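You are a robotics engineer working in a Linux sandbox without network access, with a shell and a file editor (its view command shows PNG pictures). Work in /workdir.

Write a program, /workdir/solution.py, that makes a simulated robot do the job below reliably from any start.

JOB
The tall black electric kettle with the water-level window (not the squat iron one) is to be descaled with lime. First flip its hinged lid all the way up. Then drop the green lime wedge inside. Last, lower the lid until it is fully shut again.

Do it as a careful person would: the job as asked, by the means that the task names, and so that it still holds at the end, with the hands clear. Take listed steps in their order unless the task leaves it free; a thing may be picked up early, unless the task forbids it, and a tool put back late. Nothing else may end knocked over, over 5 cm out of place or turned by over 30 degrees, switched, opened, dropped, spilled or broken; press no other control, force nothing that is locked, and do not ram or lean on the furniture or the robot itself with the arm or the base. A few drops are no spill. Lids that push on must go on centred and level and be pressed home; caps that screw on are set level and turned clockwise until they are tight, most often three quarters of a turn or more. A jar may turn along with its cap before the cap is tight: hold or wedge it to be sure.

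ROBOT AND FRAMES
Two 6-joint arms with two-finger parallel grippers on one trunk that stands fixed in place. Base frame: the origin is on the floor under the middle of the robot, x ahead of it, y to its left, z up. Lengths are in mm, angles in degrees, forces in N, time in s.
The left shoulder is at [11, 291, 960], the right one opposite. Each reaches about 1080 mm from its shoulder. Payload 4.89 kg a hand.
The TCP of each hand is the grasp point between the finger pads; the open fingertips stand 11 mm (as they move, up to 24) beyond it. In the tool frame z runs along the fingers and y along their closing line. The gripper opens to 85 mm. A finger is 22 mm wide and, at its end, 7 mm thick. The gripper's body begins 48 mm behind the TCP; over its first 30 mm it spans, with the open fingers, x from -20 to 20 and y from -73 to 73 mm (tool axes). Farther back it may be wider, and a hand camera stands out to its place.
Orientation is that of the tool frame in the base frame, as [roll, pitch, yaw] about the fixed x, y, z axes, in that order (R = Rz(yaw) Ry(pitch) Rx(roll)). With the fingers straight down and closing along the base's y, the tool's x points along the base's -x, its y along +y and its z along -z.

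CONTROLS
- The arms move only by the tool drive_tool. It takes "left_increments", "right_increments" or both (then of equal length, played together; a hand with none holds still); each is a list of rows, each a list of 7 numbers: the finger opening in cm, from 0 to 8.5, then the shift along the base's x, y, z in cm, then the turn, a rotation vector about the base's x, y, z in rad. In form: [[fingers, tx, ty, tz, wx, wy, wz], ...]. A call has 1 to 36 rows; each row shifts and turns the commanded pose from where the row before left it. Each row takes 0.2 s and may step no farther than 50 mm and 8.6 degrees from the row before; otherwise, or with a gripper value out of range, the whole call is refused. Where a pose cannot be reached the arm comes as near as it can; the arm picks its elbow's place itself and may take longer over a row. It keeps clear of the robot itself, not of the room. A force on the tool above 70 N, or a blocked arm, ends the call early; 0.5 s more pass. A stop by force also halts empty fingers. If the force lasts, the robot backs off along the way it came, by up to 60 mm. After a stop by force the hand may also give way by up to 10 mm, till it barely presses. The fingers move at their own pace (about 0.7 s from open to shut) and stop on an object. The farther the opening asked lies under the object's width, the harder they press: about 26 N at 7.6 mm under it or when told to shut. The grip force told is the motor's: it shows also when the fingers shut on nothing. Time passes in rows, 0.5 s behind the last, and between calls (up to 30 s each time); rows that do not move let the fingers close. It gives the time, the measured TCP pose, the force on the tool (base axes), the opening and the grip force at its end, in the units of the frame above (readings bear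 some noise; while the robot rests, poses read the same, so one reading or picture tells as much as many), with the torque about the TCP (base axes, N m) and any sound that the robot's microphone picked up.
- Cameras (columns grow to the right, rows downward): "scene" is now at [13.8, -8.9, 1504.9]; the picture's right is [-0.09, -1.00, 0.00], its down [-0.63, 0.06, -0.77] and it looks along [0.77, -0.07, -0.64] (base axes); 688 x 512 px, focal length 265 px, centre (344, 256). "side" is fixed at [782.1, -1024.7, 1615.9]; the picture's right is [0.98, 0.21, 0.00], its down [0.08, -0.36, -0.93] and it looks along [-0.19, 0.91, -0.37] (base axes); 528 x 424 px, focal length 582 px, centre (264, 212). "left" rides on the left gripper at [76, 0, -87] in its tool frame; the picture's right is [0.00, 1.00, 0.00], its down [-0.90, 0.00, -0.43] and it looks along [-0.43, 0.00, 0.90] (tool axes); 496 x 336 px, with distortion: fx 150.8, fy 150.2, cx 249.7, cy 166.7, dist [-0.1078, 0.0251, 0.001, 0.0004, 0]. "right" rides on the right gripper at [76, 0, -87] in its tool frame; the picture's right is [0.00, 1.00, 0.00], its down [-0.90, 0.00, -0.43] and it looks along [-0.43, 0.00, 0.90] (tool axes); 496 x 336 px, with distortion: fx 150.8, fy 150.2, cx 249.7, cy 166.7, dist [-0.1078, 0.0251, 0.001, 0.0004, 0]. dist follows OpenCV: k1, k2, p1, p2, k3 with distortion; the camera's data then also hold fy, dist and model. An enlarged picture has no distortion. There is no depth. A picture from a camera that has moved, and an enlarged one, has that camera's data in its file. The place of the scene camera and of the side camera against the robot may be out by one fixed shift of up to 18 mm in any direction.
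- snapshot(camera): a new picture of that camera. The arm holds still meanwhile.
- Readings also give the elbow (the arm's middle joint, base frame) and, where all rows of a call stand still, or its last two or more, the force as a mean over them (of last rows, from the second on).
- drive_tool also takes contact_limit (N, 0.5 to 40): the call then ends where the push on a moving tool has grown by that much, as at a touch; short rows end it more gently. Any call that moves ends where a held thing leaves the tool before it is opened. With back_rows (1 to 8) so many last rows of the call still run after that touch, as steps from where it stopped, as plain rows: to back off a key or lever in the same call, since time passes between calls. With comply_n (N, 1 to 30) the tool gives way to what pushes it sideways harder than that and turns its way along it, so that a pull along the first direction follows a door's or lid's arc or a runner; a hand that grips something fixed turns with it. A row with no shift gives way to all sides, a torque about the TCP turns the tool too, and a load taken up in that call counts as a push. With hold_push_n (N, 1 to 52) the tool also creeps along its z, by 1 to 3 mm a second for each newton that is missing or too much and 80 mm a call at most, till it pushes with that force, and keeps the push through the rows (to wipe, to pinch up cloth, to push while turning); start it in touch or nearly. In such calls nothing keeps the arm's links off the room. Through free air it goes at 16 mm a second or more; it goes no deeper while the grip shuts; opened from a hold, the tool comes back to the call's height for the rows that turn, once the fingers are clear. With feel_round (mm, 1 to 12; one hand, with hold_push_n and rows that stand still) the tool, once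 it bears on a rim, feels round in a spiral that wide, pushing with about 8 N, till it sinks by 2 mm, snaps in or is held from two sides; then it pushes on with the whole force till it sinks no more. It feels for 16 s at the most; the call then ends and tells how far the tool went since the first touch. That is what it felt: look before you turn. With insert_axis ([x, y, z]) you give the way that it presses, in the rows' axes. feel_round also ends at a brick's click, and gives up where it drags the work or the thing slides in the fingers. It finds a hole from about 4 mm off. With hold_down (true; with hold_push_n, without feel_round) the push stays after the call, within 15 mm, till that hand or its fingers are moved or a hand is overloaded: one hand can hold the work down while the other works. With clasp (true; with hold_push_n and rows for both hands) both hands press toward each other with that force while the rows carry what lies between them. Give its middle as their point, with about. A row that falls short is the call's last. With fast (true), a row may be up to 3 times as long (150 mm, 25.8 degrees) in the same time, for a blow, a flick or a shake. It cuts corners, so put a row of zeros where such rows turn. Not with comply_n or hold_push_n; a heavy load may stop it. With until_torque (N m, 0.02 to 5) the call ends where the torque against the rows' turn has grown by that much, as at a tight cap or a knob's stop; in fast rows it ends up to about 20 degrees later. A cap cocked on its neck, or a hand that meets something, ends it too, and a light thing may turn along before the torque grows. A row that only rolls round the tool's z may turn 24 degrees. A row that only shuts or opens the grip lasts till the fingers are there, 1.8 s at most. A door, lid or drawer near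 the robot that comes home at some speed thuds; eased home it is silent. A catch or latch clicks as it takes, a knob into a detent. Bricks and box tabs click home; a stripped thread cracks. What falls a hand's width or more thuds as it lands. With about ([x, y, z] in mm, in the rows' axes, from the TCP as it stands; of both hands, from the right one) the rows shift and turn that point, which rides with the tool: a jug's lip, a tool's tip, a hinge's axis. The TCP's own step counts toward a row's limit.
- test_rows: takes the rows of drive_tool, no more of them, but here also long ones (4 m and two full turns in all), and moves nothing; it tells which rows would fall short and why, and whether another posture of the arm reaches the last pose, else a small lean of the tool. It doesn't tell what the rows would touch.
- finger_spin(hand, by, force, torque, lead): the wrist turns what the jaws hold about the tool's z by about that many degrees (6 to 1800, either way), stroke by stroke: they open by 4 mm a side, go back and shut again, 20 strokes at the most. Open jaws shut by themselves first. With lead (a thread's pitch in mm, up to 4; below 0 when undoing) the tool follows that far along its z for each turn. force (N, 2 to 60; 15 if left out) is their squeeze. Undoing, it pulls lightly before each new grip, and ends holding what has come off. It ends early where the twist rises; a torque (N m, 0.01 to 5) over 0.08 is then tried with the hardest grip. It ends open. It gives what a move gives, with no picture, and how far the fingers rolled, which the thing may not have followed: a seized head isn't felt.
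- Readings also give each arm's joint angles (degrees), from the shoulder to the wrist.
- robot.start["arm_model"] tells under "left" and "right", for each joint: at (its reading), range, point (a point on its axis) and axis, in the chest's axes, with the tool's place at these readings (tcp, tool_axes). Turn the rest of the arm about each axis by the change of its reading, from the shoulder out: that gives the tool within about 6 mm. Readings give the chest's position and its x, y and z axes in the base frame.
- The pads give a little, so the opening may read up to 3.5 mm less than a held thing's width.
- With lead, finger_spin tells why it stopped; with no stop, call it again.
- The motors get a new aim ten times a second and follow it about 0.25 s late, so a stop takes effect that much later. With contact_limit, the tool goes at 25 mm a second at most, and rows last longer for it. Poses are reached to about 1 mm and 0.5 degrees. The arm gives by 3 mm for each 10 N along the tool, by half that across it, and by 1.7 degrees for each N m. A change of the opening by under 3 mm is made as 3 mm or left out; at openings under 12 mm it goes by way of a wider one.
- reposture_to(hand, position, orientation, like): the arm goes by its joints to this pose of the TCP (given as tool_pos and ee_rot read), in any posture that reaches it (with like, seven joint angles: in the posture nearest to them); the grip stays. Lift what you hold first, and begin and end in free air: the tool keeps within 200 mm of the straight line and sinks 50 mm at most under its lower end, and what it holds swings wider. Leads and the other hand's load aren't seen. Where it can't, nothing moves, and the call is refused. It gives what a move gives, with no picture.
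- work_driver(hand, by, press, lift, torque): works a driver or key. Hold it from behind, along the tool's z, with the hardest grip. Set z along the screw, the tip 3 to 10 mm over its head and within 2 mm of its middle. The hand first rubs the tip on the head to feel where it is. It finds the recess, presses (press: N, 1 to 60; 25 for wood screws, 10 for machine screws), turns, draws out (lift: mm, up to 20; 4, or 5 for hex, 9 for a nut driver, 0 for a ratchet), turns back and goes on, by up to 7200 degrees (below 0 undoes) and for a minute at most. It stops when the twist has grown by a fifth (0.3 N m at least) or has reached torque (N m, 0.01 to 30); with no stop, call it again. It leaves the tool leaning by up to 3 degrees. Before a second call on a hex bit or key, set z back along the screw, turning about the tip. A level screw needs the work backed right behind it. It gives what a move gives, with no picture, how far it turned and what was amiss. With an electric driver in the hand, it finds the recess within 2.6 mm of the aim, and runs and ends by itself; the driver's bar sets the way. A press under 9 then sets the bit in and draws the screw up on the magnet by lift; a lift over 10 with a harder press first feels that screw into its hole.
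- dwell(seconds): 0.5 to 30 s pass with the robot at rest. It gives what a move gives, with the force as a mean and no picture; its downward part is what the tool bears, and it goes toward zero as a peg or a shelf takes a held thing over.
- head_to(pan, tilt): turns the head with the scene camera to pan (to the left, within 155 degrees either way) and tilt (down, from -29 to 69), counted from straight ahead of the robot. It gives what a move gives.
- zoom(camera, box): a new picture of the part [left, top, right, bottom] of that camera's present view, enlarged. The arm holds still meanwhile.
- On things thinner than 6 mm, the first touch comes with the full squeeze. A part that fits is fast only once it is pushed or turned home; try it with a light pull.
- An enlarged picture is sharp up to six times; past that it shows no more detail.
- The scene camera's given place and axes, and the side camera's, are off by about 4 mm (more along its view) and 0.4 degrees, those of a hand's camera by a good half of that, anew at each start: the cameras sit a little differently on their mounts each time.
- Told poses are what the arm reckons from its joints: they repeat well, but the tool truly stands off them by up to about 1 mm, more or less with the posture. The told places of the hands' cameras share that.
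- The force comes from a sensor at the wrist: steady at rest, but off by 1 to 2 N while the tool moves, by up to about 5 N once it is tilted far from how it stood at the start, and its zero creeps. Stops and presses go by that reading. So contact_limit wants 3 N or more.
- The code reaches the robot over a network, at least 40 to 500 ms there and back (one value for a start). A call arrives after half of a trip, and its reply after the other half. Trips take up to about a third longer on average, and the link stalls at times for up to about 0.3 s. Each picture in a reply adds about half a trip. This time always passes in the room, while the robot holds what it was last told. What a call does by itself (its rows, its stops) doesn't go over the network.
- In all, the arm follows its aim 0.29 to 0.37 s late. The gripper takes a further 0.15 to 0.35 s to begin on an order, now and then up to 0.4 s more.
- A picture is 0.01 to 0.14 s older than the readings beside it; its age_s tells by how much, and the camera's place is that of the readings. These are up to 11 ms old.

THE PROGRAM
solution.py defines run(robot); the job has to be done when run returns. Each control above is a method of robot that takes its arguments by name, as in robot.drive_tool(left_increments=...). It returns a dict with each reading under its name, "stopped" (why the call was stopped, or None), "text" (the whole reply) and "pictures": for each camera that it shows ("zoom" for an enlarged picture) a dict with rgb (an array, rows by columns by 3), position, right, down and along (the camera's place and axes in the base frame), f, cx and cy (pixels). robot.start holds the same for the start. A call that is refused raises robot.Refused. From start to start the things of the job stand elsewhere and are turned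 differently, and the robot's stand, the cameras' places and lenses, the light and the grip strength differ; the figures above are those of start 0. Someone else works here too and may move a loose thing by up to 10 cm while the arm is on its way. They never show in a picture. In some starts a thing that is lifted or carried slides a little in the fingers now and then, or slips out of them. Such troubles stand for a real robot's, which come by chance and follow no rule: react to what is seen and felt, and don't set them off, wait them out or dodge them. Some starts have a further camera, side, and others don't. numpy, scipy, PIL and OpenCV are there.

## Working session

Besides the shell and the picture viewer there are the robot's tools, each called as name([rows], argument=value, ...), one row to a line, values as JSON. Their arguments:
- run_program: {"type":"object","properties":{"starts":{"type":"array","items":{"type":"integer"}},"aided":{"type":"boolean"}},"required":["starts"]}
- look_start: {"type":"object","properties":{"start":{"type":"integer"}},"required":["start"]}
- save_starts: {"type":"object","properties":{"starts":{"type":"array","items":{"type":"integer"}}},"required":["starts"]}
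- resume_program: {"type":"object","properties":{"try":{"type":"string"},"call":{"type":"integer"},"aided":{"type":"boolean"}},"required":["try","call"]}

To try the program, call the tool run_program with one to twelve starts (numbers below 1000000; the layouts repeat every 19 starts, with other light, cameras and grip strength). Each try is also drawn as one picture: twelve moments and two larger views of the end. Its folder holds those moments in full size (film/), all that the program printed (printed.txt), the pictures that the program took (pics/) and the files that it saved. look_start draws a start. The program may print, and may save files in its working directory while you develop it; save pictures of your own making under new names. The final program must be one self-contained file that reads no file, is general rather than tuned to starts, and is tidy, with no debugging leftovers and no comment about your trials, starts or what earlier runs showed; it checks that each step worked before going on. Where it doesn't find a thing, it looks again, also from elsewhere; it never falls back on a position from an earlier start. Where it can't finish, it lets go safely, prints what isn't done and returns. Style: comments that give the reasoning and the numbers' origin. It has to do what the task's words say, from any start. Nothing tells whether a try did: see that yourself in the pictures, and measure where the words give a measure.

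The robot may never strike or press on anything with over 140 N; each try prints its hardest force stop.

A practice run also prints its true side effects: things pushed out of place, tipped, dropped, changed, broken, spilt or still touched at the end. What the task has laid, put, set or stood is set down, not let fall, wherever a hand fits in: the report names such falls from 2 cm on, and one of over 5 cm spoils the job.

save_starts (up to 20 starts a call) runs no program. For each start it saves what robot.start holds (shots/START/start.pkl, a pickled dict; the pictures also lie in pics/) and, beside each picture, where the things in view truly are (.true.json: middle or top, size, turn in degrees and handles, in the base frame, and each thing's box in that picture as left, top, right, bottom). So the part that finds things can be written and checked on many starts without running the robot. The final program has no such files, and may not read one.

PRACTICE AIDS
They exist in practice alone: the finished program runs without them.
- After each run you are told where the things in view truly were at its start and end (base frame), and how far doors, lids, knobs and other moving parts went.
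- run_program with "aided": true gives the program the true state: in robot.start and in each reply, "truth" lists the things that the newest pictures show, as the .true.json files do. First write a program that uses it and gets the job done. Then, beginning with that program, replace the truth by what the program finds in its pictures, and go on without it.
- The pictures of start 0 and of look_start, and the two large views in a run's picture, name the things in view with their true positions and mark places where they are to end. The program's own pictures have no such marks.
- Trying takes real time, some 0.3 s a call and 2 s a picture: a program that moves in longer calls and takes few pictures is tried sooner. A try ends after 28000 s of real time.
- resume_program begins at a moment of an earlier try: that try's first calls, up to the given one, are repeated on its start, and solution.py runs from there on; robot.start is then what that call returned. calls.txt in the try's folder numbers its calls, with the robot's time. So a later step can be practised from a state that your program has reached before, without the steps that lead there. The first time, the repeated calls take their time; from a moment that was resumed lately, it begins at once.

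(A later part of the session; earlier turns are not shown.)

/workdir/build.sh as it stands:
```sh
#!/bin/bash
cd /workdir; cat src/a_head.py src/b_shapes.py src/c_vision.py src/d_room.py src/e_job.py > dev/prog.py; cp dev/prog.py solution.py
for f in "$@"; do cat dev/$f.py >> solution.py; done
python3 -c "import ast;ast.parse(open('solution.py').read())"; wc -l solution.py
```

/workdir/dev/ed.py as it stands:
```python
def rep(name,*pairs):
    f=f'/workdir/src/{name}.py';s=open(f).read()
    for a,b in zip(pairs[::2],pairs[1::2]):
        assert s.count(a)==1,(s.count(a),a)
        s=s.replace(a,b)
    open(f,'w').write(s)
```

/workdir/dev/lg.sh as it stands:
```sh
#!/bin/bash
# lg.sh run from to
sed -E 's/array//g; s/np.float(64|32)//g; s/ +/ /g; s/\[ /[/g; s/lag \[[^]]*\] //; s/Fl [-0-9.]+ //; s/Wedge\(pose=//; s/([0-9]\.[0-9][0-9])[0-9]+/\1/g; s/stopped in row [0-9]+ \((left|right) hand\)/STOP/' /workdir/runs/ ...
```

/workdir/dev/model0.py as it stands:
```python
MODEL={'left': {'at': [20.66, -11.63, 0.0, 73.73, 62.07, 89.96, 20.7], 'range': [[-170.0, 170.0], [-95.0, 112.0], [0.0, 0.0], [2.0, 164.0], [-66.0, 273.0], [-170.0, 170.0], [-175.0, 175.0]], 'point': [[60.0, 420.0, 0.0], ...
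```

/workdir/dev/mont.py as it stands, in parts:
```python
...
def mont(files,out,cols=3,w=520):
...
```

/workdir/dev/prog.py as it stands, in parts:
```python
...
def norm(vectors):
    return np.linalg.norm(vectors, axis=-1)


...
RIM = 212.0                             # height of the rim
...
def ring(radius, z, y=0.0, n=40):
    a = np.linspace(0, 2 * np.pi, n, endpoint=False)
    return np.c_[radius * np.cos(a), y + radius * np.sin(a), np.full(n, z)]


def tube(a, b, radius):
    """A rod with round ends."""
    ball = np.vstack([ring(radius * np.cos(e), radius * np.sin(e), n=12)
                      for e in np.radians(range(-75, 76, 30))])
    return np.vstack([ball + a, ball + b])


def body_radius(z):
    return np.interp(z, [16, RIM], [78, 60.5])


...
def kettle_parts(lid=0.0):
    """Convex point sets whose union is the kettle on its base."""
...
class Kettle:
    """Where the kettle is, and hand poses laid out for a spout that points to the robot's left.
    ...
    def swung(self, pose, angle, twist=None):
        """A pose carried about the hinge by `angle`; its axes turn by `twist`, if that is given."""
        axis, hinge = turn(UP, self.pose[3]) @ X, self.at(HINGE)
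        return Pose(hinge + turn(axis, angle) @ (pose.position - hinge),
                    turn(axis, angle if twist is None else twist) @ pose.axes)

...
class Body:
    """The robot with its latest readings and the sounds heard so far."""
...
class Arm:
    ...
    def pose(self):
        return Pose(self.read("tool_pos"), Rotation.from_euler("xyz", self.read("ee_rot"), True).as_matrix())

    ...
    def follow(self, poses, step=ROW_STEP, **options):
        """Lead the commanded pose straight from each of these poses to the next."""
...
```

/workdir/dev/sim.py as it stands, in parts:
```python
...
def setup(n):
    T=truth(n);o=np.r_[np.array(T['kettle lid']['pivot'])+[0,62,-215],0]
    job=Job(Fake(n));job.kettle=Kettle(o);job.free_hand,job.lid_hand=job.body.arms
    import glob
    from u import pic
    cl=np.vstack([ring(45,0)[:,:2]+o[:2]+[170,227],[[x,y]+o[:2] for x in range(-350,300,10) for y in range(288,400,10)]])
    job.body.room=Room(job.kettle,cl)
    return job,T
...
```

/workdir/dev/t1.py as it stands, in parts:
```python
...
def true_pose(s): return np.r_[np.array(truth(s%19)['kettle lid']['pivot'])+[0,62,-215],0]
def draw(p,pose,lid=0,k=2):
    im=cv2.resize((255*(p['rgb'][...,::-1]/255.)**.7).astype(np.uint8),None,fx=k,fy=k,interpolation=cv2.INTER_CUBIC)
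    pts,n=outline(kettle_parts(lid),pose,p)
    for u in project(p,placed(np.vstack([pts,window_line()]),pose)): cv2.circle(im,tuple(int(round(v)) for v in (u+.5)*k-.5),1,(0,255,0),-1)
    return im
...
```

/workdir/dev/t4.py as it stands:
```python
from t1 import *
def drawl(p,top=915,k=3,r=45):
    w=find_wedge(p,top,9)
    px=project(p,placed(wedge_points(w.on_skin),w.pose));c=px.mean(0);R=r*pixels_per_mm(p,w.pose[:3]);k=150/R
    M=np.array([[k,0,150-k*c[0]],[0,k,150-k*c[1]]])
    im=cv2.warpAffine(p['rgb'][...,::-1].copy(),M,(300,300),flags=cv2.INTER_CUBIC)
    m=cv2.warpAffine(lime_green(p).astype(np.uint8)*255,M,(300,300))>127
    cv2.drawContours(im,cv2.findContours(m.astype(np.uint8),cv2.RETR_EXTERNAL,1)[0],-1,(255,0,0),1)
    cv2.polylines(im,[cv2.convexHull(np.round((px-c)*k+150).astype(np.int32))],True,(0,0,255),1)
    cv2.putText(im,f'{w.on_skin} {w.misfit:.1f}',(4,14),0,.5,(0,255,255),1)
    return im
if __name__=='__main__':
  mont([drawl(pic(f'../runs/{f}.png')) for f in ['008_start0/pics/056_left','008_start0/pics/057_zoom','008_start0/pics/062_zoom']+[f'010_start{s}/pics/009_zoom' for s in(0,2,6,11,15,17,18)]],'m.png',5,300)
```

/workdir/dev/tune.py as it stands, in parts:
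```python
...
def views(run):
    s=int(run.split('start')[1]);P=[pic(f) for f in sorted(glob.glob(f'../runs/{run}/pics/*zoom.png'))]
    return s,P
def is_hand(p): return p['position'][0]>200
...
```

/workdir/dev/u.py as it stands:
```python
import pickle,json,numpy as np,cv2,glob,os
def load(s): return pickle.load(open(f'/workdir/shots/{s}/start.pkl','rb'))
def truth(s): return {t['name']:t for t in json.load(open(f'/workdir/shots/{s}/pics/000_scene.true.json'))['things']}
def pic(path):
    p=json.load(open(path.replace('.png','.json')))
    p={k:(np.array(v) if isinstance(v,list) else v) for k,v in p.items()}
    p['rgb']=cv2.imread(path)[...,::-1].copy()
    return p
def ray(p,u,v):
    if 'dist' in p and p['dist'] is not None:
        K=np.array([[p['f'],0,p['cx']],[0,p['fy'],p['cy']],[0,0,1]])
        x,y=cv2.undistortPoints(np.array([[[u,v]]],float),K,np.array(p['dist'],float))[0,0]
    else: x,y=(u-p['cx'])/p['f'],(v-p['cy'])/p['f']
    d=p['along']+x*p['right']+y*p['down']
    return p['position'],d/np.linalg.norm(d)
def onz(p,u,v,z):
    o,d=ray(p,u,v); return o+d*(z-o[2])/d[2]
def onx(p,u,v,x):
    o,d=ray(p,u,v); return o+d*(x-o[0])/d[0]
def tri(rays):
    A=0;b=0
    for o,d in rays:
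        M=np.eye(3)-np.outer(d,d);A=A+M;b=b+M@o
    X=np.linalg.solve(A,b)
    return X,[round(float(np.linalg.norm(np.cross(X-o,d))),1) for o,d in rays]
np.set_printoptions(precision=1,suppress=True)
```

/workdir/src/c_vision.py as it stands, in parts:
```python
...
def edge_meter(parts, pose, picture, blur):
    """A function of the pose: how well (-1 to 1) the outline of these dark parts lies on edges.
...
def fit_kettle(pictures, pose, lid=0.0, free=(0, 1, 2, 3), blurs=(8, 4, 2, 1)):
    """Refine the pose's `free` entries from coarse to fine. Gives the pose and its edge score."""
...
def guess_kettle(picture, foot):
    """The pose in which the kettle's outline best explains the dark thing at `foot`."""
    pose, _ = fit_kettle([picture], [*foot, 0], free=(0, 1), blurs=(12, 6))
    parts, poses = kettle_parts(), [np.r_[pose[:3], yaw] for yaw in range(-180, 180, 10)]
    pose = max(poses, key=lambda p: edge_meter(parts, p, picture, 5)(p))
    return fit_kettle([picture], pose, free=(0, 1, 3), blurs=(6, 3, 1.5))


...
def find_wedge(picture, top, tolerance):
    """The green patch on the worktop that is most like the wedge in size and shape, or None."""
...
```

```bash
cd /workdir/dev; python3 - <<'E'
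from ed import rep
rep('b_shapes','RIM = 212.0 ','RIM = 211.0 ','[0.0, -62.0, 215.0]','[0.0, -61.0, 215.0]','[0.0, 13.0, 238.0]','[0.0, 14.0, 238.0]','160.5 ','165.0 ',
'[78, 60.5]','[79.5, 59]','ring(59, 214), ring(57, 218), ring(40, 223), ring(15, 226)','ring(59, 213), ring(57, 217), ring(40, 222), ring(15, 225)',
'((9, 232), (12, 236), (12, 242), (8, 246))','((9, 231), (12, 234), (12, 240), (8, 243))',
'ring(88, 1), ring(88, 22)','ring(89, 0), ring(89, 24)',
'[[-8, 81, RIM], [8, 81, RIM], [-30, 52, RIM], [30, 52, RIM], [0, 62, 185]]','[[-8, 79, RIM], [8, 79, RIM], [-30, 52, RIM], [30, 52, RIM], [0, 62, 182]]',
'np.array([[x, y, 38] for x in (80, 127) for y in (-12, 12)])','np.array(list(itertools.product((90, 126), (-12, 12), (35, 39))))',
'''((-62, 195), (-98, 198), (-114, 193), (-122, 178),
                                            (-129, 84), (-123, 67), (-108, 59), (-76, 53))''','''((-62, 194), (-97, 197), (-112, 193), (-123, 177),
                                            (-128, 84), (-120, 67), (-106, 59), (-76, 52))''','tube(a, b, 12)','tube(a, b, 11)',
'    r = body_radius(z)\n','    r = body_radius(z) + 1.5\n')
rep('e_job','RIM - 1])  #','RIM])      #','RIM - 7','RIM - 6')
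rep('c_vision','''        return ((shown @ around).max(axis=0) - seen) / scale
''','''        error = ((shown @ around).max(axis=0) - seen) / scale
        return error - 0.6 * error.mean()   # blur and glare shrink the patch all round
''')
E
sed -i 's/\[0,62,-215\]/[0,61,-215]/' t1.py sim.py
cat > t5.py <<'E'
from tune import *
E=[]
for run in sorted(glob.glob('../runs/020_*')):
    s,P=views(run[8:]);H=[p for p in P if is_hand(p)];tp=true_pose(s)
    S=[p for p in P if not is_hand(p)]
    g=[guess_kettle(p,tp[:3]+[20,0,0]) for p in S[:3]];g=max(g,key=lambda a:a[1])
    q,sc=fit_kettle(H[2:4] if np.linalg.norm(H[2]['position']-H[0]['position'])>5 else H[:2],tp+[5,-5,3,3]);E.append(q-tp)
    print(s,q-tp,round(sc,2),'scene',g[0]-tp,round(g[1],2))
print(np.mean(E,0),np.std(E,0))
from t4 import drawl
ims=[]
for run in sorted(glob.glob('../runs/020_*')):
    for f in sorted(glob.glob(run+'/pics/*left.png')):
        p=pic(f)
        if p['position'][2]<1120 and p['along'][2]<-.7 and find_wedge(p,915,9): ims.append(drawl(p))
mont(ims[:24],'m.png',8,190)
E
python3 t5.py
```

```text
0 [ 1.2 -0.5 -0.8  0.5] 0.43 scene [44.5  0.3  0.  -4.8] 0.38
11 [-2.7  0.1 -2.9  0.5] 0.39 scene [34.1  4.3  0.  -2.8] 0.4
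17 [ 0.1  0.9 -1.7  0.4] 0.47 scene [32.9 -5.2  0.  -1.8] 0.43
2 [ 1.7 -1.1 -1.1  3.4] 0.34 scene [7.8 8.6 0.  1.3] 0.5
4 [ 0.7 -1.2  1.4 -0.8] 0.42 scene [28.4  6.1  0.  -0.2] 0.35
9 [-1.6  0.  -2.4  0.3] 0.36 scene [16.9 -0.9  0.   0.1] 0.59
[-0.1 -0.3 -1.3  0.7] [1.6 0.7 1.4 1.3]
```

View /workdir/dev/m.png

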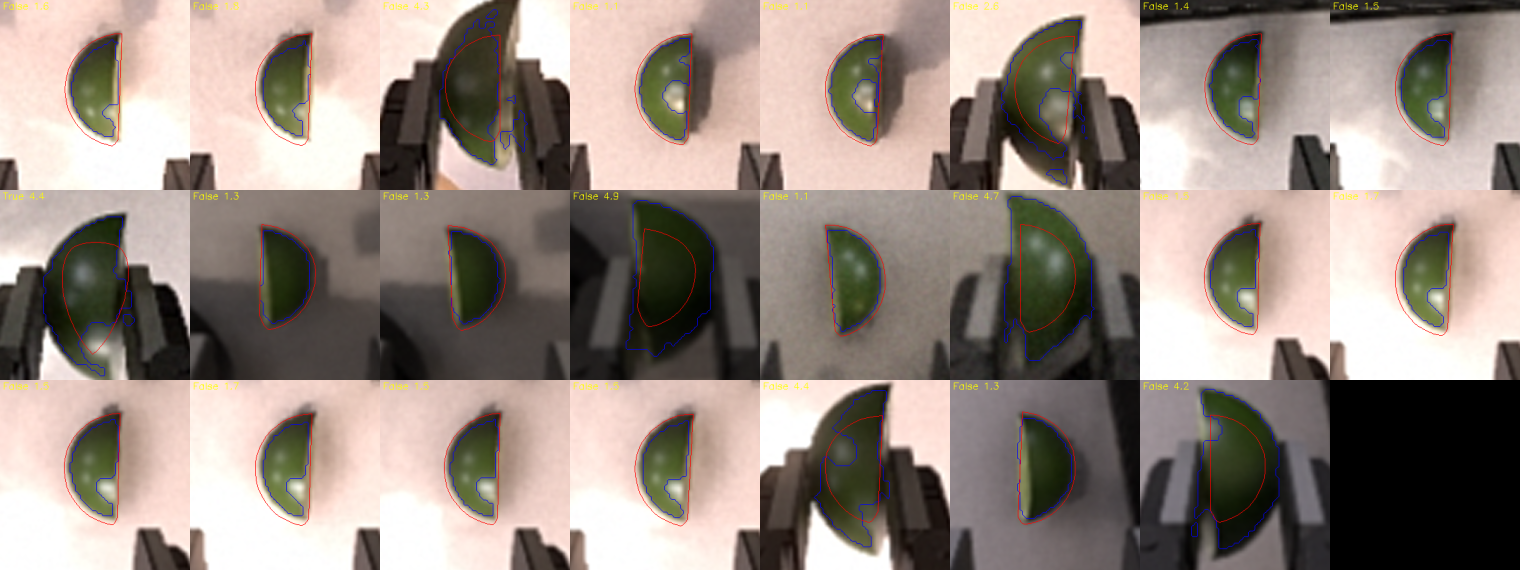

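```bash
cd /workdir; ./build.sh hook
```

```text
1029 solution.py
```

run_program(starts=[20,22,24,25,26,27,29,31,32,33,34,35])

```text
start 20: the program ran to its end; ended at 204 s after 122 calls; force stops 0; side effects: none; picture: runs/021_start20/film.png
truly, at the start (base frame, mm): kettle lid middle [871.0, 14.0, 1130.0], turned to -0.0 degrees (shut 0.0, open 82.0); lime wedge middle [623.0, 79.0, 928.0], turned -104.0 degrees; kettle middle [870.0, -14.0, 1029.0], turned -90.0 degrees
truly, at the end (base frame, mm): kettle lid middle [871.0, 13.0, 1130.0], turned to -0.0 degrees (shut 0.0, open 82.0); lime wedge middle [860.0, -25.0, 950.0], turned -54.0 degrees; kettle middle [871.0, -15.0, 1029.0], turned -89.0 degrees; large front burner knob middle [446.0, 390.0, 803.0], turned to 0.0 degrees (shut 0.0, open 170.0); burner cap middle [669.0, 464.0, 924.0], turned -90.0 degrees
truly, parts that move: kettle lid turns from 0 (shut) to 82 (open) degrees: -0 at the start, -0 to 82 on the way, -0 at the end; large front burner knob turns from 0 (shut) to 170 (open) degrees: 0 at the start, 0 to 0 on the way, 0 at the end; kettle switch turns from 0 (shut) to 14 (open) degrees: 0 at the start, 0 to 0 on the way, 0 at the end; cooker wall switch slides from 0 (shut) to 16 (open) mm: 16 at the start, 16 to 16 on the way, 16 at the end; iron kettle handle turns from -105 (shut) to 105 (open) degrees: -0 at the start, -0 to -0 on the way, -0 at the end; pan drawer slides from 0 (shut) to 400 (open) mm: 0 at the start, 0 to 0 on the way, 0 at the end
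kettle at [865.   19.4 915.5   1.6]
done: find the kettle
spout felt +0.1 mm from where it was seen
done: flip the lid up
done: drop the wedge in
lid pressed with 18 N, a click
done: shut the lid
done: clear the hands

start 22: the program ran to its end; ended at 203 s after 120 calls; force stops 0; side effects: none; picture: runs/021_start22/film.png
truly, at the start (base frame, mm): kettle lid middle [871.0, 14.0, 1130.0], turned to -0.0 degrees (shut 0.0, open 82.0); lime wedge middle [658.0, 203.0, 928.0], turned -89.0 degrees; kettle middle [870.0, -14.0, 1029.0], turned -90.0 degrees
truly, at the end (base frame, mm): kettle lid middle [874.0, 14.0, 1130.0], turned to -0.0 degrees (shut 0.0, open 82.0); lime wedge middle [874.0, -31.0, 950.0], turned -11.0 degrees; kettle middle [874.0, -14.0, 1029.0], turned -88.0 degrees; large front burner knob middle [446.0, 390.0, 803.0], turned to 0.0 degrees (shut 0.0, open 170.0); burner cap middle [669.0, 464.0, 924.0], turned -90.0 degrees
truly, parts that move: kettle lid turns from 0 (shut) to 82 (open) degrees: -0 at the start, -0 to 82 on the way, -0 at the end; large front burner knob turns from 0 (shut) to 170 (open) degrees: 0 at the start, 0 to 0 on the way, 0 at the end; kettle switch turns from 0 (shut) to 14 (open) degrees: 0 at the start, 0 to 0 on the way, 0 at the end; cooker wall switch slides from 0 (shut) to 16 (open) mm: 16 at the start, 16 to 16 on the way, 16 at the end; iron kettle handle turns from -105 (shut) to 105 (open) degrees: -0 at the start, -0 to -0 on the way, -0 at the end; pan drawer slides from 0 (shut) to 400 (open) mm: 0 at the start, 0 to 0 on the way, 0 at the end
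kettle at [869.1  17.8 916.3   1.8]
done: find the kettle
spout felt -1.2 mm from where it was seen
done: flip the lid up
done: drop the wedge in
lid pressed with 17 N, a click
done: shut the lid
done: clear the hands

start 24: the program ran to its end; ended at 218 s after 118 calls; force stops 0; side effects: none; picture: runs/021_start24/film.png
truly, at the start (base frame, mm): kettle lid middle [871.0, 14.0, 1130.0], turned to -0.0 degrees (shut 0.0, open 82.0); lime wedge middle [625.0, 213.0, 928.0], turned -52.0 degrees; kettle middle [870.0, -14.0, 1029.0], turned -90.0 degrees
truly, at the end (base frame, mm): kettle lid middle [870.0, 15.0, 1130.0], turned to -0.0 degrees (shut 0.0, open 82.0); lime wedge middle [877.0, -22.0, 958.0], turned -83.0 degrees; kettle middle [870.0, -13.0, 1029.0], turned -89.0 degrees; large front burner knob middle [446.0, 390.0, 803.0], turned to 0.0 degrees (shut 0.0, open 170.0); burner cap middle [669.0, 464.0, 924.0], turned -90.0 degrees
truly, parts that move: kettle lid turns from 0 (shut) to 82 (open) degrees: -0 at the start, -0 to 82 on the way, -0 at the end; large front burner knob turns from 0 (shut) to 170 (open) degrees: 0 at the start, 0 to 0 on the way, 0 at the end; kettle switch turns from 0 (shut) to 14 (open) degrees: 0 at the start, 0 to 0 on the way, 0 at the end; iron kettle handle turns from -105 (shut) to 105 (open) degrees: -0 at the start, -0 to -0 on the way, -0 at the end; cooker wall switch slides from 0 (shut) to 16 (open) mm: 16 at the start, 16 to 16 on the way, 16 at the end; pan drawer slides from 0 (shut) to 400 (open) mm: 0 at the start, 0 to 0 on the way, 0 at the end
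kettle at [868.2  16.8 914.2   1. ]
done: find the kettle
spout felt -0.5 mm from where it was seen
done: flip the lid up
done: drop the wedge in
lid pressed with 15 N, a click
done: shut the lid
done: clear the hands

start 25: the program ran to its end; ended at 227 s after 113 calls; force stops 0; side effects: none; picture: runs/021_start25/film.png
truly, at the start (base frame, mm): kettle lid middle [771.0, -36.0, 1130.0], turned to -0.0 degrees (shut 0.0, open 82.0); lime wedge middle [509.0, 59.0, 928.0], turned -82.0 degrees; kettle middle [770.0, -64.0, 1029.0], turned -90.0 degrees
truly, at the end (base frame, mm): kettle lid middle [771.0, -36.0, 1130.0], turned to -0.0 degrees (shut 0.0, open 82.0); lime wedge middle [777.0, -74.0, 958.0], turned -67.0 degrees; kettle middle [771.0, -64.0, 1029.0], turned -89.0 degrees; burner cap middle [569.0, 414.0, 924.0], turned -90.0 degrees; large front burner knob middle [346.0, 340.0, 803.0], turned to 0.0 degrees (shut 0.0, open 170.0); kettle burner knob middle [346.0, 567.0, 803.0], turned to 0.0 degrees (shut 0.0, open 170.0)
truly, parts that move: kettle lid turns from 0 (shut) to 82 (open) degrees: -0 at the start, -0 to 82 on the way, -0 at the end; large front burner knob turns from 0 (shut) to 170 (open) degrees: 0 at the start, 0 to 0 on the way, 0 at the end; kettle burner knob turns from 0 (shut) to 170 (open) degrees: 0 at the start, 0 to 0 on the way, 0 at the end; kettle switch turns from 0 (shut) to 14 (open) degrees: 0 at the start, 0 to 0 on the way, 0 at the end; cooker wall switch slides from 0 (shut) to 16 (open) mm: 16 at the start, 16 to 16 on the way, 16 at the end; iron kettle handle turns from -105 (shut) to 105 (open) degrees: -0 at the start, -0 to -0 on the way, -0 at the end; pan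 drawer slides from 0 (shut) to 400 (open) mm: 0 at the start, 0 to 0 on the way, 0 at the end
kettle at [766.1 -30.6 917.2   1.8]
done: find the kettle
spout felt -2.1 mm from where it was seen
done: flip the lid up
done: drop the wedge in
lid pressed with 17 N, a click
done: shut the lid
done: clear the hands

start 26: the program ran to its end; ended at 200 s after 121 calls; force stops 0; side effects: none; picture: runs/021_start26/film.png
truly, at the start (base frame, mm): kettle lid middle [771.0, 14.0, 1130.0], turned to -0.0 degrees (shut 0.0, open 82.0); lime wedge middle [489.0, 188.0, 928.0], turned -53.0 degrees; kettle middle [770.0, -14.0, 1029.0], turned -90.0 degrees
truly, at the end (base frame, mm): kettle lid middle [770.0, 14.0, 1130.0], turned to -0.0 degrees (shut 0.0, open 82.0); lime wedge middle [776.0, -27.0, 958.0], turned -73.0 degrees; kettle middle [770.0, -14.0, 1029.0], turned -89.0 degrees; burner cap middle [569.0, 464.0, 924.0], turned -90.0 degrees; large front burner knob middle [346.0, 390.0, 803.0], turned to 0.0 degrees (shut 0.0, open 170.0)
truly, parts that move: kettle lid turns from 0 (shut) to 82 (open) degrees: -0 at the start, -0 to 82 on the way, -0 at the end; large front burner knob turns from 0 (shut) to 170 (open) degrees: 0 at the start, 0 to 0 on the way, 0 at the end; kettle switch turns from 0 (shut) to 14 (open) degrees: 0 at the start, 0 to 0 on the way, 0 at the end; cooker wall switch slides from 0 (shut) to 16 (open) mm: 16 at the start, 16 to 16 on the way, 16 at the end; iron kettle handle turns from -105 (shut) to 105 (open) degrees: -0 at the start, -0 to -0 on the way, -0 at the end; pan drawer slides from 0 (shut) to 400 (open) mm: 0 at the start, 0 to 0 on the way, 0 at the end
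kettle at [771.7  16.8 914.6   0.9]
done: find the kettle
spout felt +1.5 mm from where it was seen
done: flip the lid up
done: drop the wedge in
lid pressed with 15 N, a click
done: shut the lid
done: clear the hands

start 27: the program ran to its end; ended at 255 s after 136 calls; force stops 0; side effects: none; picture: runs/021_start27/film.png
truly, at the start (base frame, mm): kettle lid middle [821.0, -36.0, 1130.0], turned to -0.0 degrees (shut 0.0, open 82.0); lime wedge middle [618.0, 167.0, 928.0], turned 38.0 degrees; kettle middle [820.0, -64.0, 1029.0], turned -90.0 degrees
truly, at the end (base frame, mm): kettle lid middle [821.0, -36.0, 1130.0], turned to -0.0 degrees (shut 0.0, open 82.0); lime wedge middle [826.0, -80.0, 958.0], turned -18.0 degrees; kettle middle [822.0, -64.0, 1029.0], turned -88.0 degrees; burner cap middle [619.0, 414.0, 924.0], turned -90.0 degrees; large front burner knob middle [396.0, 340.0, 803.0], turned to 0.0 degrees (shut 0.0, open 170.0)
truly, parts that move: kettle lid turns from 0 (shut) to 82 (open) degrees: -0 at the start, -0 to 82 on the way, -0 at the end; large front burner knob turns from 0 (shut) to 170 (open) degrees: 0 at the start, 0 to 0 on the way, 0 at the end; kettle switch turns from 0 (shut) to 14 (open) degrees: 0 at the start, 0 to 0 on the way, 0 at the end; cooker wall switch slides from 0 (shut) to 16 (open) mm: 16 at the start, 16 to 16 on the way, 16 at the end; iron kettle handle turns from -105 (shut) to 105 (open) degrees: -0 at the start, -0 to -0 on the way, -0 at the end; pan drawer slides from 0 (shut) to 400 (open) mm: 0 at the start, 0 to 0 on the way, 0 at the end
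kettle at [820.4 -31.5 912.8   2.5]
done: find the kettle
spout felt +2.3 mm from where it was seen
done: flip the lid up
done: drop the wedge in
shut the lid: stopped in row 23 (right hand): the held thing left the tool; the commanded pose is now the measured one
lid pressed with 23 N, a click
done: shut the lid
done: clear the hands

start 29: the program ran to its end; ended at 48 s after 26 calls; force stops 0; side effects: none; picture: runs/021_start29/film.png
truly, at the start (base frame, mm): kettle lid middle [821.0, -36.0, 1130.0], turned to -0.0 degrees (shut 0.0, open 82.0); lime wedge middle [637.0, 53.0, 928.0], turned 45.0 degrees; kettle middle [820.0, -64.0, 1029.0], turned -90.0 degrees
truly, at the end (base frame, mm): kettle lid middle [821.0, -36.0, 1130.0], turned to -0.0 degrees (shut 0.0, open 82.0); lime wedge middle [637.0, 53.0, 928.0], turned 45.0 degrees; kettle middle [820.0, -64.0, 1029.0], turned -90.0 degrees; burner cap middle [619.0, 414.0, 924.0], turned -90.0 degrees; large front burner knob middle [396.0, 340.0, 803.0], turned to 0.0 degrees (shut 0.0, open 170.0)
truly, parts that move: kettle lid turns from 0 (shut) to 82 (open) degrees: -0 at the start, -0 to -0 on the way, -0 at the end; large front burner knob turns from 0 (shut) to 170 (open) degrees: 0 at the start, 0 to 0 on the way, 0 at the end; kettle switch turns from 0 (shut) to 14 (open) degrees: 0 at the start, 0 to 0 on the way, 0 at the end; iron kettle handle turns from -105 (shut) to 105 (open) degrees: -0 at the start, -0 to -0 on the way, -0 at the end; cooker wall switch slides from 0 (shut) to 16 (open) mm: 16 at the start, 16 to 16 on the way, 16 at the end
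find the kettle: the hands' cameras do not show the kettle
find the kettle: the hands' cameras do not show the kettle
done: clear the hands
NOT DONE: find the kettle; flip the lid up; drop the wedge in; shut the lid

start 31: the program ran to its end; ended at 195 s after 114 calls; force stops 0; side effects: none; picture: runs/021_start31/film.png
truly, at the start (base frame, mm): kettle lid middle [821.0, 14.0, 1130.0], turned to -0.0 degrees (shut 0.0, open 82.0); lime wedge middle [788.0, 238.0, 928.0], turned 49.0 degrees; kettle middle [820.0, -14.0, 1029.0], turned -90.0 degrees
truly, at the end (base frame, mm): kettle lid middle [818.0, 18.0, 1130.0], turned to -0.0 degrees (shut 0.0, open 82.0); lime wedge middle [824.0, -26.0, 958.0], turned -48.0 degrees; kettle middle [818.0, -10.0, 1029.0], turned -89.0 degrees; burner cap middle [619.0, 464.0, 924.0], turned -90.0 degrees; large front burner knob middle [396.0, 390.0, 803.0], turned to 0.0 degrees (shut 0.0, open 170.0)
truly, parts that move: kettle lid turns from 0 (shut) to 82 (open) degrees: -0 at the start, -0 to 82 on the way, -0 at the end; large front burner knob turns from 0 (shut) to 170 (open) degrees: 0 at the start, 0 to 0 on the way, 0 at the end; kettle switch turns from 0 (shut) to 14 (open) degrees: 0 at the start, 0 to 0 on the way, 0 at the end; cooker wall switch slides from 0 (shut) to 16 (open) mm: 16 at the start, 16 to 16 on the way, 16 at the end; iron kettle handle turns from -105 (shut) to 105 (open) degrees: -0 at the start, -0 to -0 on the way, -0 at the end; pan drawer slides from 0 (shut) to 400 (open) mm: 0 at the start, 0 to 0 on the way, 0 at the end
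kettle at [820.2  19.3 916.3   1.1]
done: find the kettle
spout felt -0.1 mm from where it was seen
done: flip the lid up
done: drop the wedge in
lid pressed with 18 N, a click
done: shut the lid
done: clear the hands

start 32: the program ran to its end; ended at 247 s after 120 calls; force stops 0; side effects: none; picture: runs/021_start32/film.png
truly, at the start (base frame, mm): kettle lid middle [820.0, -86.0, 1130.0], turned to -0.0 degrees (shut 0.0, open 82.0); lime wedge middle [638.0, 40.0, 928.0], turned 170.0 degrees; kettle middle [820.0, -114.0, 1029.0], turned -90.0 degrees
truly, at the end (base frame, mm): kettle lid middle [821.0, -87.0, 1130.0], turned to -0.0 degrees (shut 0.0, open 82.0); lime wedge middle [849.0, -47.0, 950.0], turned -179.0 degrees; kettle middle [821.0, -115.0, 1029.0], turned -89.0 degrees; burner cap middle [619.0, 364.0, 924.0], turned -90.0 degrees; large front burner knob middle [396.0, 290.0, 803.0], turned to 0.0 degrees (shut 0.0, open 170.0); kettle burner knob middle [396.0, 517.0, 803.0], turned to 0.0 degrees (shut 0.0, open 170.0)
truly, parts that move: kettle lid turns from 0 (shut) to 82 (open) degrees: -0 at the start, -0 to 82 on the way, -0 at the end; large front burner knob turns from 0 (shut) to 170 (open) degrees: 0 at the start, 0 to 0 on the way, 0 at the end; kettle burner knob turns from 0 (shut) to 170 (open) degrees: 0 at the start, 0 to 0 on the way, 0 at the end; kettle switch turns from 0 (shut) to 14 (open) degrees: 0 at the start, 0 to 0 on the way, 0 at the end; cooker wall switch slides from 0 (shut) to 16 (open) mm: 16 at the start, 16 to 16 on the way, 16 at the end; iron kettle handle turns from -105 (shut) to 105 (open) degrees: -0 at the start, -0 to -0 on the way, -0 at the end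; pan drawer slides from 0 (shut) to 400 (open) mm: 0 at the start, 0 to 0 on the way, 0 at the end
kettle at [817.4 -82.1 913.7   1. ]
done: find the kettle
spout felt +1.0 mm from where it was seen
done: flip the lid up
done: drop the wedge in
lid pressed with 16 N, a click
done: shut the lid
done: clear the hands

start 33: the program ran to its end; ended at 219 s after 116 calls; force stops 0; side effects: none; picture: runs/021_start33/film.png
truly, at the start (base frame, mm): kettle lid middle [871.0, -35.0, 1130.0], turned to -0.0 degrees (shut 0.0, open 82.0); lime wedge middle [705.0, 87.0, 928.0], turned -126.0 degrees; kettle middle [870.0, -63.0, 1029.0], turned -90.0 degrees
truly, at the end (base frame, mm): kettle lid middle [871.0, -36.0, 1130.0], turned to -0.0 degrees (shut 0.0, open 82.0); lime wedge middle [910.0, -29.0, 958.0], turned 177.0 degrees; kettle middle [871.0, -64.0, 1029.0], turned -88.0 degrees; large front burner knob middle [446.0, 340.0, 803.0], turned to 0.0 degrees (shut 0.0, open 170.0); burner cap middle [669.0, 414.0, 924.0], turned -90.0 degrees
truly, parts that move: kettle lid turns from 0 (shut) to 82 (open) degrees: -0 at the start, -0 to 82 on the way, -0 at the end; large front burner knob turns from 0 (shut) to 170 (open) degrees: 0 at the start, 0 to 0 on the way, 0 at the end; kettle switch turns from 0 (shut) to 14 (open) degrees: 0 at the start, 0 to 0 on the way, 0 at the end; cooker wall switch slides from 0 (shut) to 16 (open) mm: 16 at the start, 16 to 16 on the way, 16 at the end; iron kettle handle turns from -105 (shut) to 105 (open) degrees: -0 at the start, -0 to -0 on the way, -0 at the end; pan drawer slides from 0 (shut) to 400 (open) mm: 0 at the start, 0 to 0 on the way, 0 at the end
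kettle at [868.3 -30.5 917.1   1.9]
done: find the kettle
spout felt -1.1 mm from where it was seen
done: flip the lid up
done: drop the wedge in
lid pressed with 18 N, a click
done: shut the lid
done: clear the hands

start 34: the program ran to its end; ended at 237 s after 116 calls; force stops 0; side effects: none; picture: runs/021_start34/film.png
truly, at the start (base frame, mm): kettle lid middle [821.0, -36.0, 1130.0], turned to -0.0 degrees (shut 0.0, open 82.0); lime wedge middle [590.0, 57.0, 928.0], turned -160.0 degrees; kettle middle [820.0, -64.0, 1029.0], turned -90.0 degrees
truly, at the end (base frame, mm): kettle lid middle [820.0, -37.0, 1130.0], turned to -0.0 degrees (shut 0.0, open 82.0); lime wedge middle [831.0, 4.0, 950.0], turned -129.0 degrees; kettle middle [820.0, -65.0, 1029.0], turned -89.0 degrees; burner cap middle [619.0, 414.0, 924.0], turned -90.0 degrees; large front burner knob middle [396.0, 340.0, 803.0], turned to 0.0 degrees (shut 0.0, open 170.0)
truly, parts that move: kettle lid turns from 0 (shut) to 82 (open) degrees: -0 at the start, -0 to 82 on the way, -0 at the end; large front burner knob turns from 0 (shut) to 170 (open) degrees: 0 at the start, 0 to 0 on the way, 0 at the end; kettle switch turns from 0 (shut) to 14 (open) degrees: 0 at the start, 0 to 0 on the way, 0 at the end; cooker wall switch slides from 0 (shut) to 16 (open) mm: 16 at the start, 16 to 16 on the way, 16 at the end; iron kettle handle turns from -105 (shut) to 105 (open) degrees: -0 at the start, -0 to -0 on the way, -0 at the end; pan drawer slides from 0 (shut) to 400 (open) mm: 0 at the start, 0 to 0 on the way, 0 at the end
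kettle at [817.6 -29.5 916.2   0.1]
done: find the kettle
spout felt +0.2 mm from where it was seen
done: flip the lid up
done: drop the wedge in
lid pressed with 18 N, a click
done: shut the lid
done: clear the hands

start 35: the program ran to its end; ended at 192 s after 112 calls; force stops 0; side effects: none; picture: runs/021_start35/film.png
truly, at the start (base frame, mm): kettle lid middle [771.0, -36.0, 1130.0], turned to -0.0 degrees (shut 0.0, open 82.0); lime wedge middle [592.0, 73.0, 928.0], turned -135.0 degrees; kettle middle [770.0, -64.0, 1029.0], turned -90.0 degrees
truly, at the end (base frame, mm): kettle lid middle [770.0, -34.0, 1130.0], turned to -0.0 degrees (shut 0.0, open 82.0); lime wedge middle [792.0, 1.0, 950.0], turned -161.0 degrees; kettle middle [770.0, -62.0, 1029.0], turned -89.0 degrees; burner cap middle [569.0, 414.0, 924.0], turned -90.0 degrees; large front burner knob middle [346.0, 340.0, 803.0], turned to 0.0 degrees (shut 0.0, open 170.0); kettle burner knob middle [346.0, 567.0, 803.0], turned to 0.0 degrees (shut 0.0, open 170.0)
truly, parts that move: kettle lid turns from 0 (shut) to 82 (open) degrees: -0 at the start, -0 to 82 on the way, -0 at the end; large front burner knob turns from 0 (shut) to 170 (open) degrees: 0 at the start, 0 to 0 on the way, 0 at the end; kettle burner knob turns from 0 (shut) to 170 (open) degrees: 0 at the start, 0 to 0 on the way, 0 at the end; kettle switch turns from 0 (shut) to 14 (open) degrees: 0 at the start, 0 to 0 on the way, 0 at the end; iron kettle handle turns from -105 (shut) to 105 (open) degrees: -0 at the start, -0 to -0 on the way, -0 at the end; cooker wall switch slides from 0 (shut) to 16 (open) mm: 16 at the start, 16 to 16 on the way, 16 at the end; pan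 drawer slides from 0 (shut) to 400 (open) mm: 0 at the start, 0 to 0 on the way, 0 at the end
kettle at [767.9 -30.6 915.8   1.2]
done: find the kettle
spout felt -0.2 mm from where it was seen
done: flip the lid up
done: drop the wedge in
lid pressed with 17 N, a click
done: shut the lid
done: clear the hands
```

```bash
cd /workdir; dev/lg.sh 021_start29 park XXX | grep fit_ | head -14; echo; dev/lg.sh 021_start27 "hold_kettle" "push_to" | grep -v "= swing"; dev/lg.sh 021_start27 shut_lid "let_go" ; cd dev;  python3 - <<'E'
from tune import *
s,P=views('021_start29');tp=true_pose(s)
mont([draw(p,tp) for p in P[:4]],'m.png',4,390)
for p in P[:4]: print(p['position'],p['f'],edge_meter(kettle_parts(),tp,p,1)(tp),fit_kettle([p],tp))
E
```

```text
 ~ fit_kettle (([410.5, 283.9, 915. , 0. ]), (0.10))
 ~ fit_kettle (([393.3, 258.9, 915. , 180. ]), (0.09))
 ~ fit_kettle (([861.6, -41. , 915. , 0. ]), (0.62))
 ~ fit_kettle (([853.3, -41.3, 915. , -2.1]), (0.33))
 ~ fit_kettle (([819. , -31.3, 916.1, 0.6]), (0.42))
 ~ fit_kettle (([869.9, -113.7, 891.3, 3.4]), (0.11))
 ~ fit_kettle (([846.6, 28.5, 916.6, 15.3]), (0.08))
 ~ fit_kettle (([819. , -31.3, 916.1, 0.6]), (0.42))
 ~ fit_kettle (([906.3, -47. , 885.3, -10.5]), (0.12))
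 ~ fit_kettle (([802.1, -94.7, 921.4, -7.5]), (0.05))
 ~ fit_kettle (([819. , -31.3, 916. , 0.7]), (0.42))
 ~ fit_kettle (([877.2, -109.5, 943.1, 28.1]), (0.11))
 ~ fit_kettle (([910.2, 41. , 915.3, -0.5]), (0.06))
 ~ fit_kettle (([399.6, 264.9, 915. , 0. ]), (0.12))

> hold_kettle 
 26.6 l 6 [812.7 51. 1166.5] F [-0.5 -0.6 1. ] gap 0.0 27.6 
 29.0 l 10 [812. 51. 1148.9] F [-0.9 -1.2 1.7] gap 0.0 28.3 STOP: the force on the tool changed 
 = approach -2.34
 31.1 l 5 [811.8 51.2 1148.8] F [-0.2 -1.3 15.7] gap 0.0 26.3 
 32.4 l 2 [811.7 51.3 1148.7] F [1.2 -2.1 21.5] gap 0.0 28.2 
> take_knob 
 34.2 r 4 [754.8 -31.9 1185.7] F [3. -2. -0.6] gap 48.5 0.0 
 38.8 r 18 [813.1 -20.2 1159.3] F [3.5 -1.9 -0.6] gap 48.0 0.0 
 = approach -0.17
 41.0 r 1 [813.7 -21.5 1158.8] F [5.4 -4.2 -1.1] gap 23.5 35.9 
 42.2 r 1 [813.7 -21.5 1158.9] F [2.7 0.5 -1.1] gap 23.5 35.8 
> pull_catch 
 43.4 r 1 [813.7 -21.7 1159.1] F [1.5 2.5 -5.9] gap 23.5 35.6 
 44.5 r 1 [813.8 -23.4 1164.1] F [3.2 1.7 -3.9] gap 23.5 36.1 
 45.8 r 1 [813.6 -24.3 1166.3] F [2.3 0.6 -5. ] gap 23.5 35.7 
> shut_lid 
> survey 
 179.0 r 17 [620.7 -78.4 1213.9] F [2.7 -2. -0.9] gap 85.2 0.1 
 182.8 l 14 [695.6 128.7 1216. ] F [-1.1 -0.1 0.5] gap 85.2 0.1 
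 ~ fit_kettle (([820.6, -30.7, 915.1, 2.5]), (0.43))
 = look_at_lid 77.89
> take_knob 
 188.7 r 13 [760.6 -144.4 1201.3] F [5.5 -1.1 -3.3] gap 48.0 0.0 
 193.2 r 18 [816.7 -113.4 1207.4] F [4.3 -1.4 -2.9] gap 48.0 0.0 
 = approach -0.53
 195.0 r 1 [816.8 -113.4 1206.3] F [4.7 -0.4 -4.9] gap 23.5 35.7 
 200.2 r 28 [812.7 -38.3 1186. ] F [4.2 -2. -2. ] gap 0.0 26.3 STOP: the held thing left the tool 
[  15.5   -0.1 1507.4] 701.3 0.008227645 (array([761.5,  -6.3, 945.5,  14.9]), np.float32(0.010378264))
[  15.5   -0.1 1507.4] 1056.2 0.020999374 (array([831. , -38. , 934.3,  -0.1]), np.float32(0.57317543))
[ 538.   -86.3 1194.8] 229.7 0.27751374 (array([818.4, -31.5, 916.8,   0.7]), np.float32(0.4595778))
[ 680.4  225.9 1192.2] 239.3 0.3924718 (array([827.4, -49.7, 913.4,   1.9]), np.float32(0.29890642))
```

View /workdir/dev/m.png

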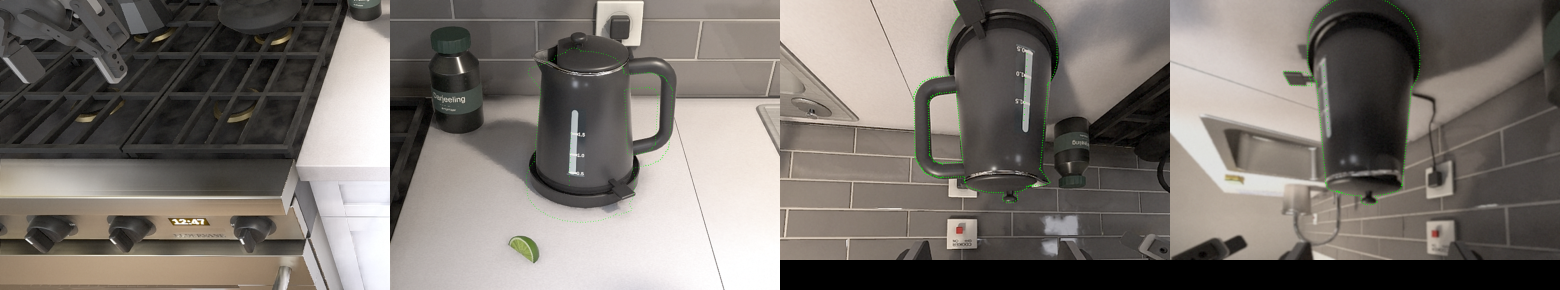

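```bash
cd /workdir; grep -n " 195.0 s" runs/021_start27/calls.txt; dev/lg.sh 021_start27 "push_to" "let_go" | grep -v "= swing"; dev/lg.sh 021_start27 "200.2" "clear" | grep -v "= swing" | head -32; cp dev/prog.py solution.py; cat dev/model0.py >> solution.py; cat >> solution.py <<'E'

def run(robot):
    robot.start['arm_model']=MODEL
    b=Body(robot);r=b.right;K=Kettle([820.4,-32.8,915.1,2.5],82);r.opening=0
    robot.snapshot(camera='scene');robot.snapshot(camera='right')
    grip=K.swung(r.aim,-82);a0=82
    for a in (82,70,58,46,34,28,22,16,10,6):
        s=r.follow([K.swung(grip,x) for x in np.linspace(a0,a,5)[1:]]);a0=a
        T={t['name']:t for t in b.readings['truth']}['kettle lid']
        print(a,T['now'],((np.array(T['handles'][0])-r.pose.position)@r.pose.axes).round(1),r.gap,r.force,(s or '')[:50])
E
```

```text
102:102 195.0 s drive_tool
> push_to_stop 
 51.4 r 23 [816.8 -103.4 1208.4] F [2.2 -0.2 -6. ] gap 23.3 35.7 
 52.7 r 1 [817.2 -106.1 1208.4] F [3.3 0.1 -8.9] gap 23.3 35.8 
 53.9 r 1 [817.6 -108.7 1207.7] F [2.8 -0.4 -9.7] gap 23.3 36.4 
 55.1 r 1 [817.8 -111.2 1207.3] F [3.8 0. -9.9] gap 23.3 35.2 
 56.5 r 1 [818.2 -113.4 1206.4] F [6.5 2.1 -10.1] gap 23.3 35.9 
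 57.8 r 1 [818.3 -113.9 1206.2] F [5.1 6.4 -10.8] gap 23.3 35.8 
 58.9 r 1 [818.2 -114.8 1205.8] F [5.8 10.4 -9.2] gap 23.3 35.6 
 200.2 r 28 [812.7 -38.3 1186. ] F [4.2 -2. -2. ] gap 0.0 26.3 STOP: the held thing left the tool 
> let_go 
 202.0 r 1 [812.6 -38.1 1186.1] F [4.4 -2.1 -2.1] gap 48.5 0.0 
 204.4 r 7 [755.6 -60.9 1206.4] F [4.1 -1.5 -2.5] gap 48.5 0.0 
> shut_lid 
> survey 
 206.6 r 6 [620.3 -78.1 1215.5] F [3. -1.9 -0.9] gap 85.2 0.1 
 207.8 l 1 [696.2 128.6 1215.3] F [-0.7 0.1 0. ] gap 85.2 0.0 
 ~ fit_kettle (([820.4, -30.4, 915.1, 2.5]), (0.29))
 = look_at_lid 0.0
> take_knob 
 211.8 r 4 [755.8 -34.2 1185.4] F [3.5 -2.3 -1.8] gap 48.5 0.0 
 216.4 r 18 [813.4 -22.5 1158.6] F [3.2 -1.8 -1.1] gap 48.5 0.1 
 = approach -0.06
 218.2 r 1 [812.6 -22. 1161. ] F [2. -0.7 1.9] gap 23.3 36.0 
 219.4 r 1 [812.7 -22.1 1161.3] F [2. 1.3 -2.4] gap 23.3 35.5 
 220.5 r 1 [812.8 -25.8 1168.5] F [2.2 0.3 -3. ] gap 23.3 35.8 
 222.1 r 3 [812.9 -22.9 1161.8] F [2.9 0.9 -2.6] gap 23.3 35.6 
 223.7 r 3 [812.8 -22.6 1161.1] F [4.2 -0.5 2.2] gap 23.3 35.7 
 225.3 r 3 [812.7 -22.5 1160.8] F [4.7 -0.3 5.7] gap 23.3 35.9 
 227.0 r 3 [812.6 -22.6 1160.5] F [5.2 -0.3 7.2] gap 23.3 36.3 
 228.6 r 3 [812.5 -22.5 1160. ] F [5.9 0.1 10.3] gap 23.3 35.9 
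 230.1 r 3 [812.6 -22.2 1159.5] F [7.2 0.5 13.8] gap 23.3 35.5 
 231.7 r 3 [812.5 -21.9 1158.2] F [6.4 3.4 16. ] gap 23.5 35.3 
 233.3 r 3 [812.3 -21.7 1157.1] F [6.7 3.7 17.4] gap 23.5 35.6 ['heard: click'] 
 234.9 r 3 [812.1 -21.7 1156.7] F [7.4 3.8 20. ] gap 23.5 36.4 
> let_go 
 236.7 r 4 [812.1 -21.7 1156.7] F [1.1 -0.5 1.2] gap 23.5 35.5 
 238.5 r 1 [812.4 -22. 1156.2] F [3.6 -2. -1.5] gap 48.5 0.0 
 240.9 r 7 [753.6 -35. 1181.1] F [3.3 -1.5 -1.4] gap 48.5 0.1 
> survey 
 242.7 r 4 [621.1 -78.7 1215.5] F [3.2 -1.1 -1.8] gap 85.2 0.1 
```

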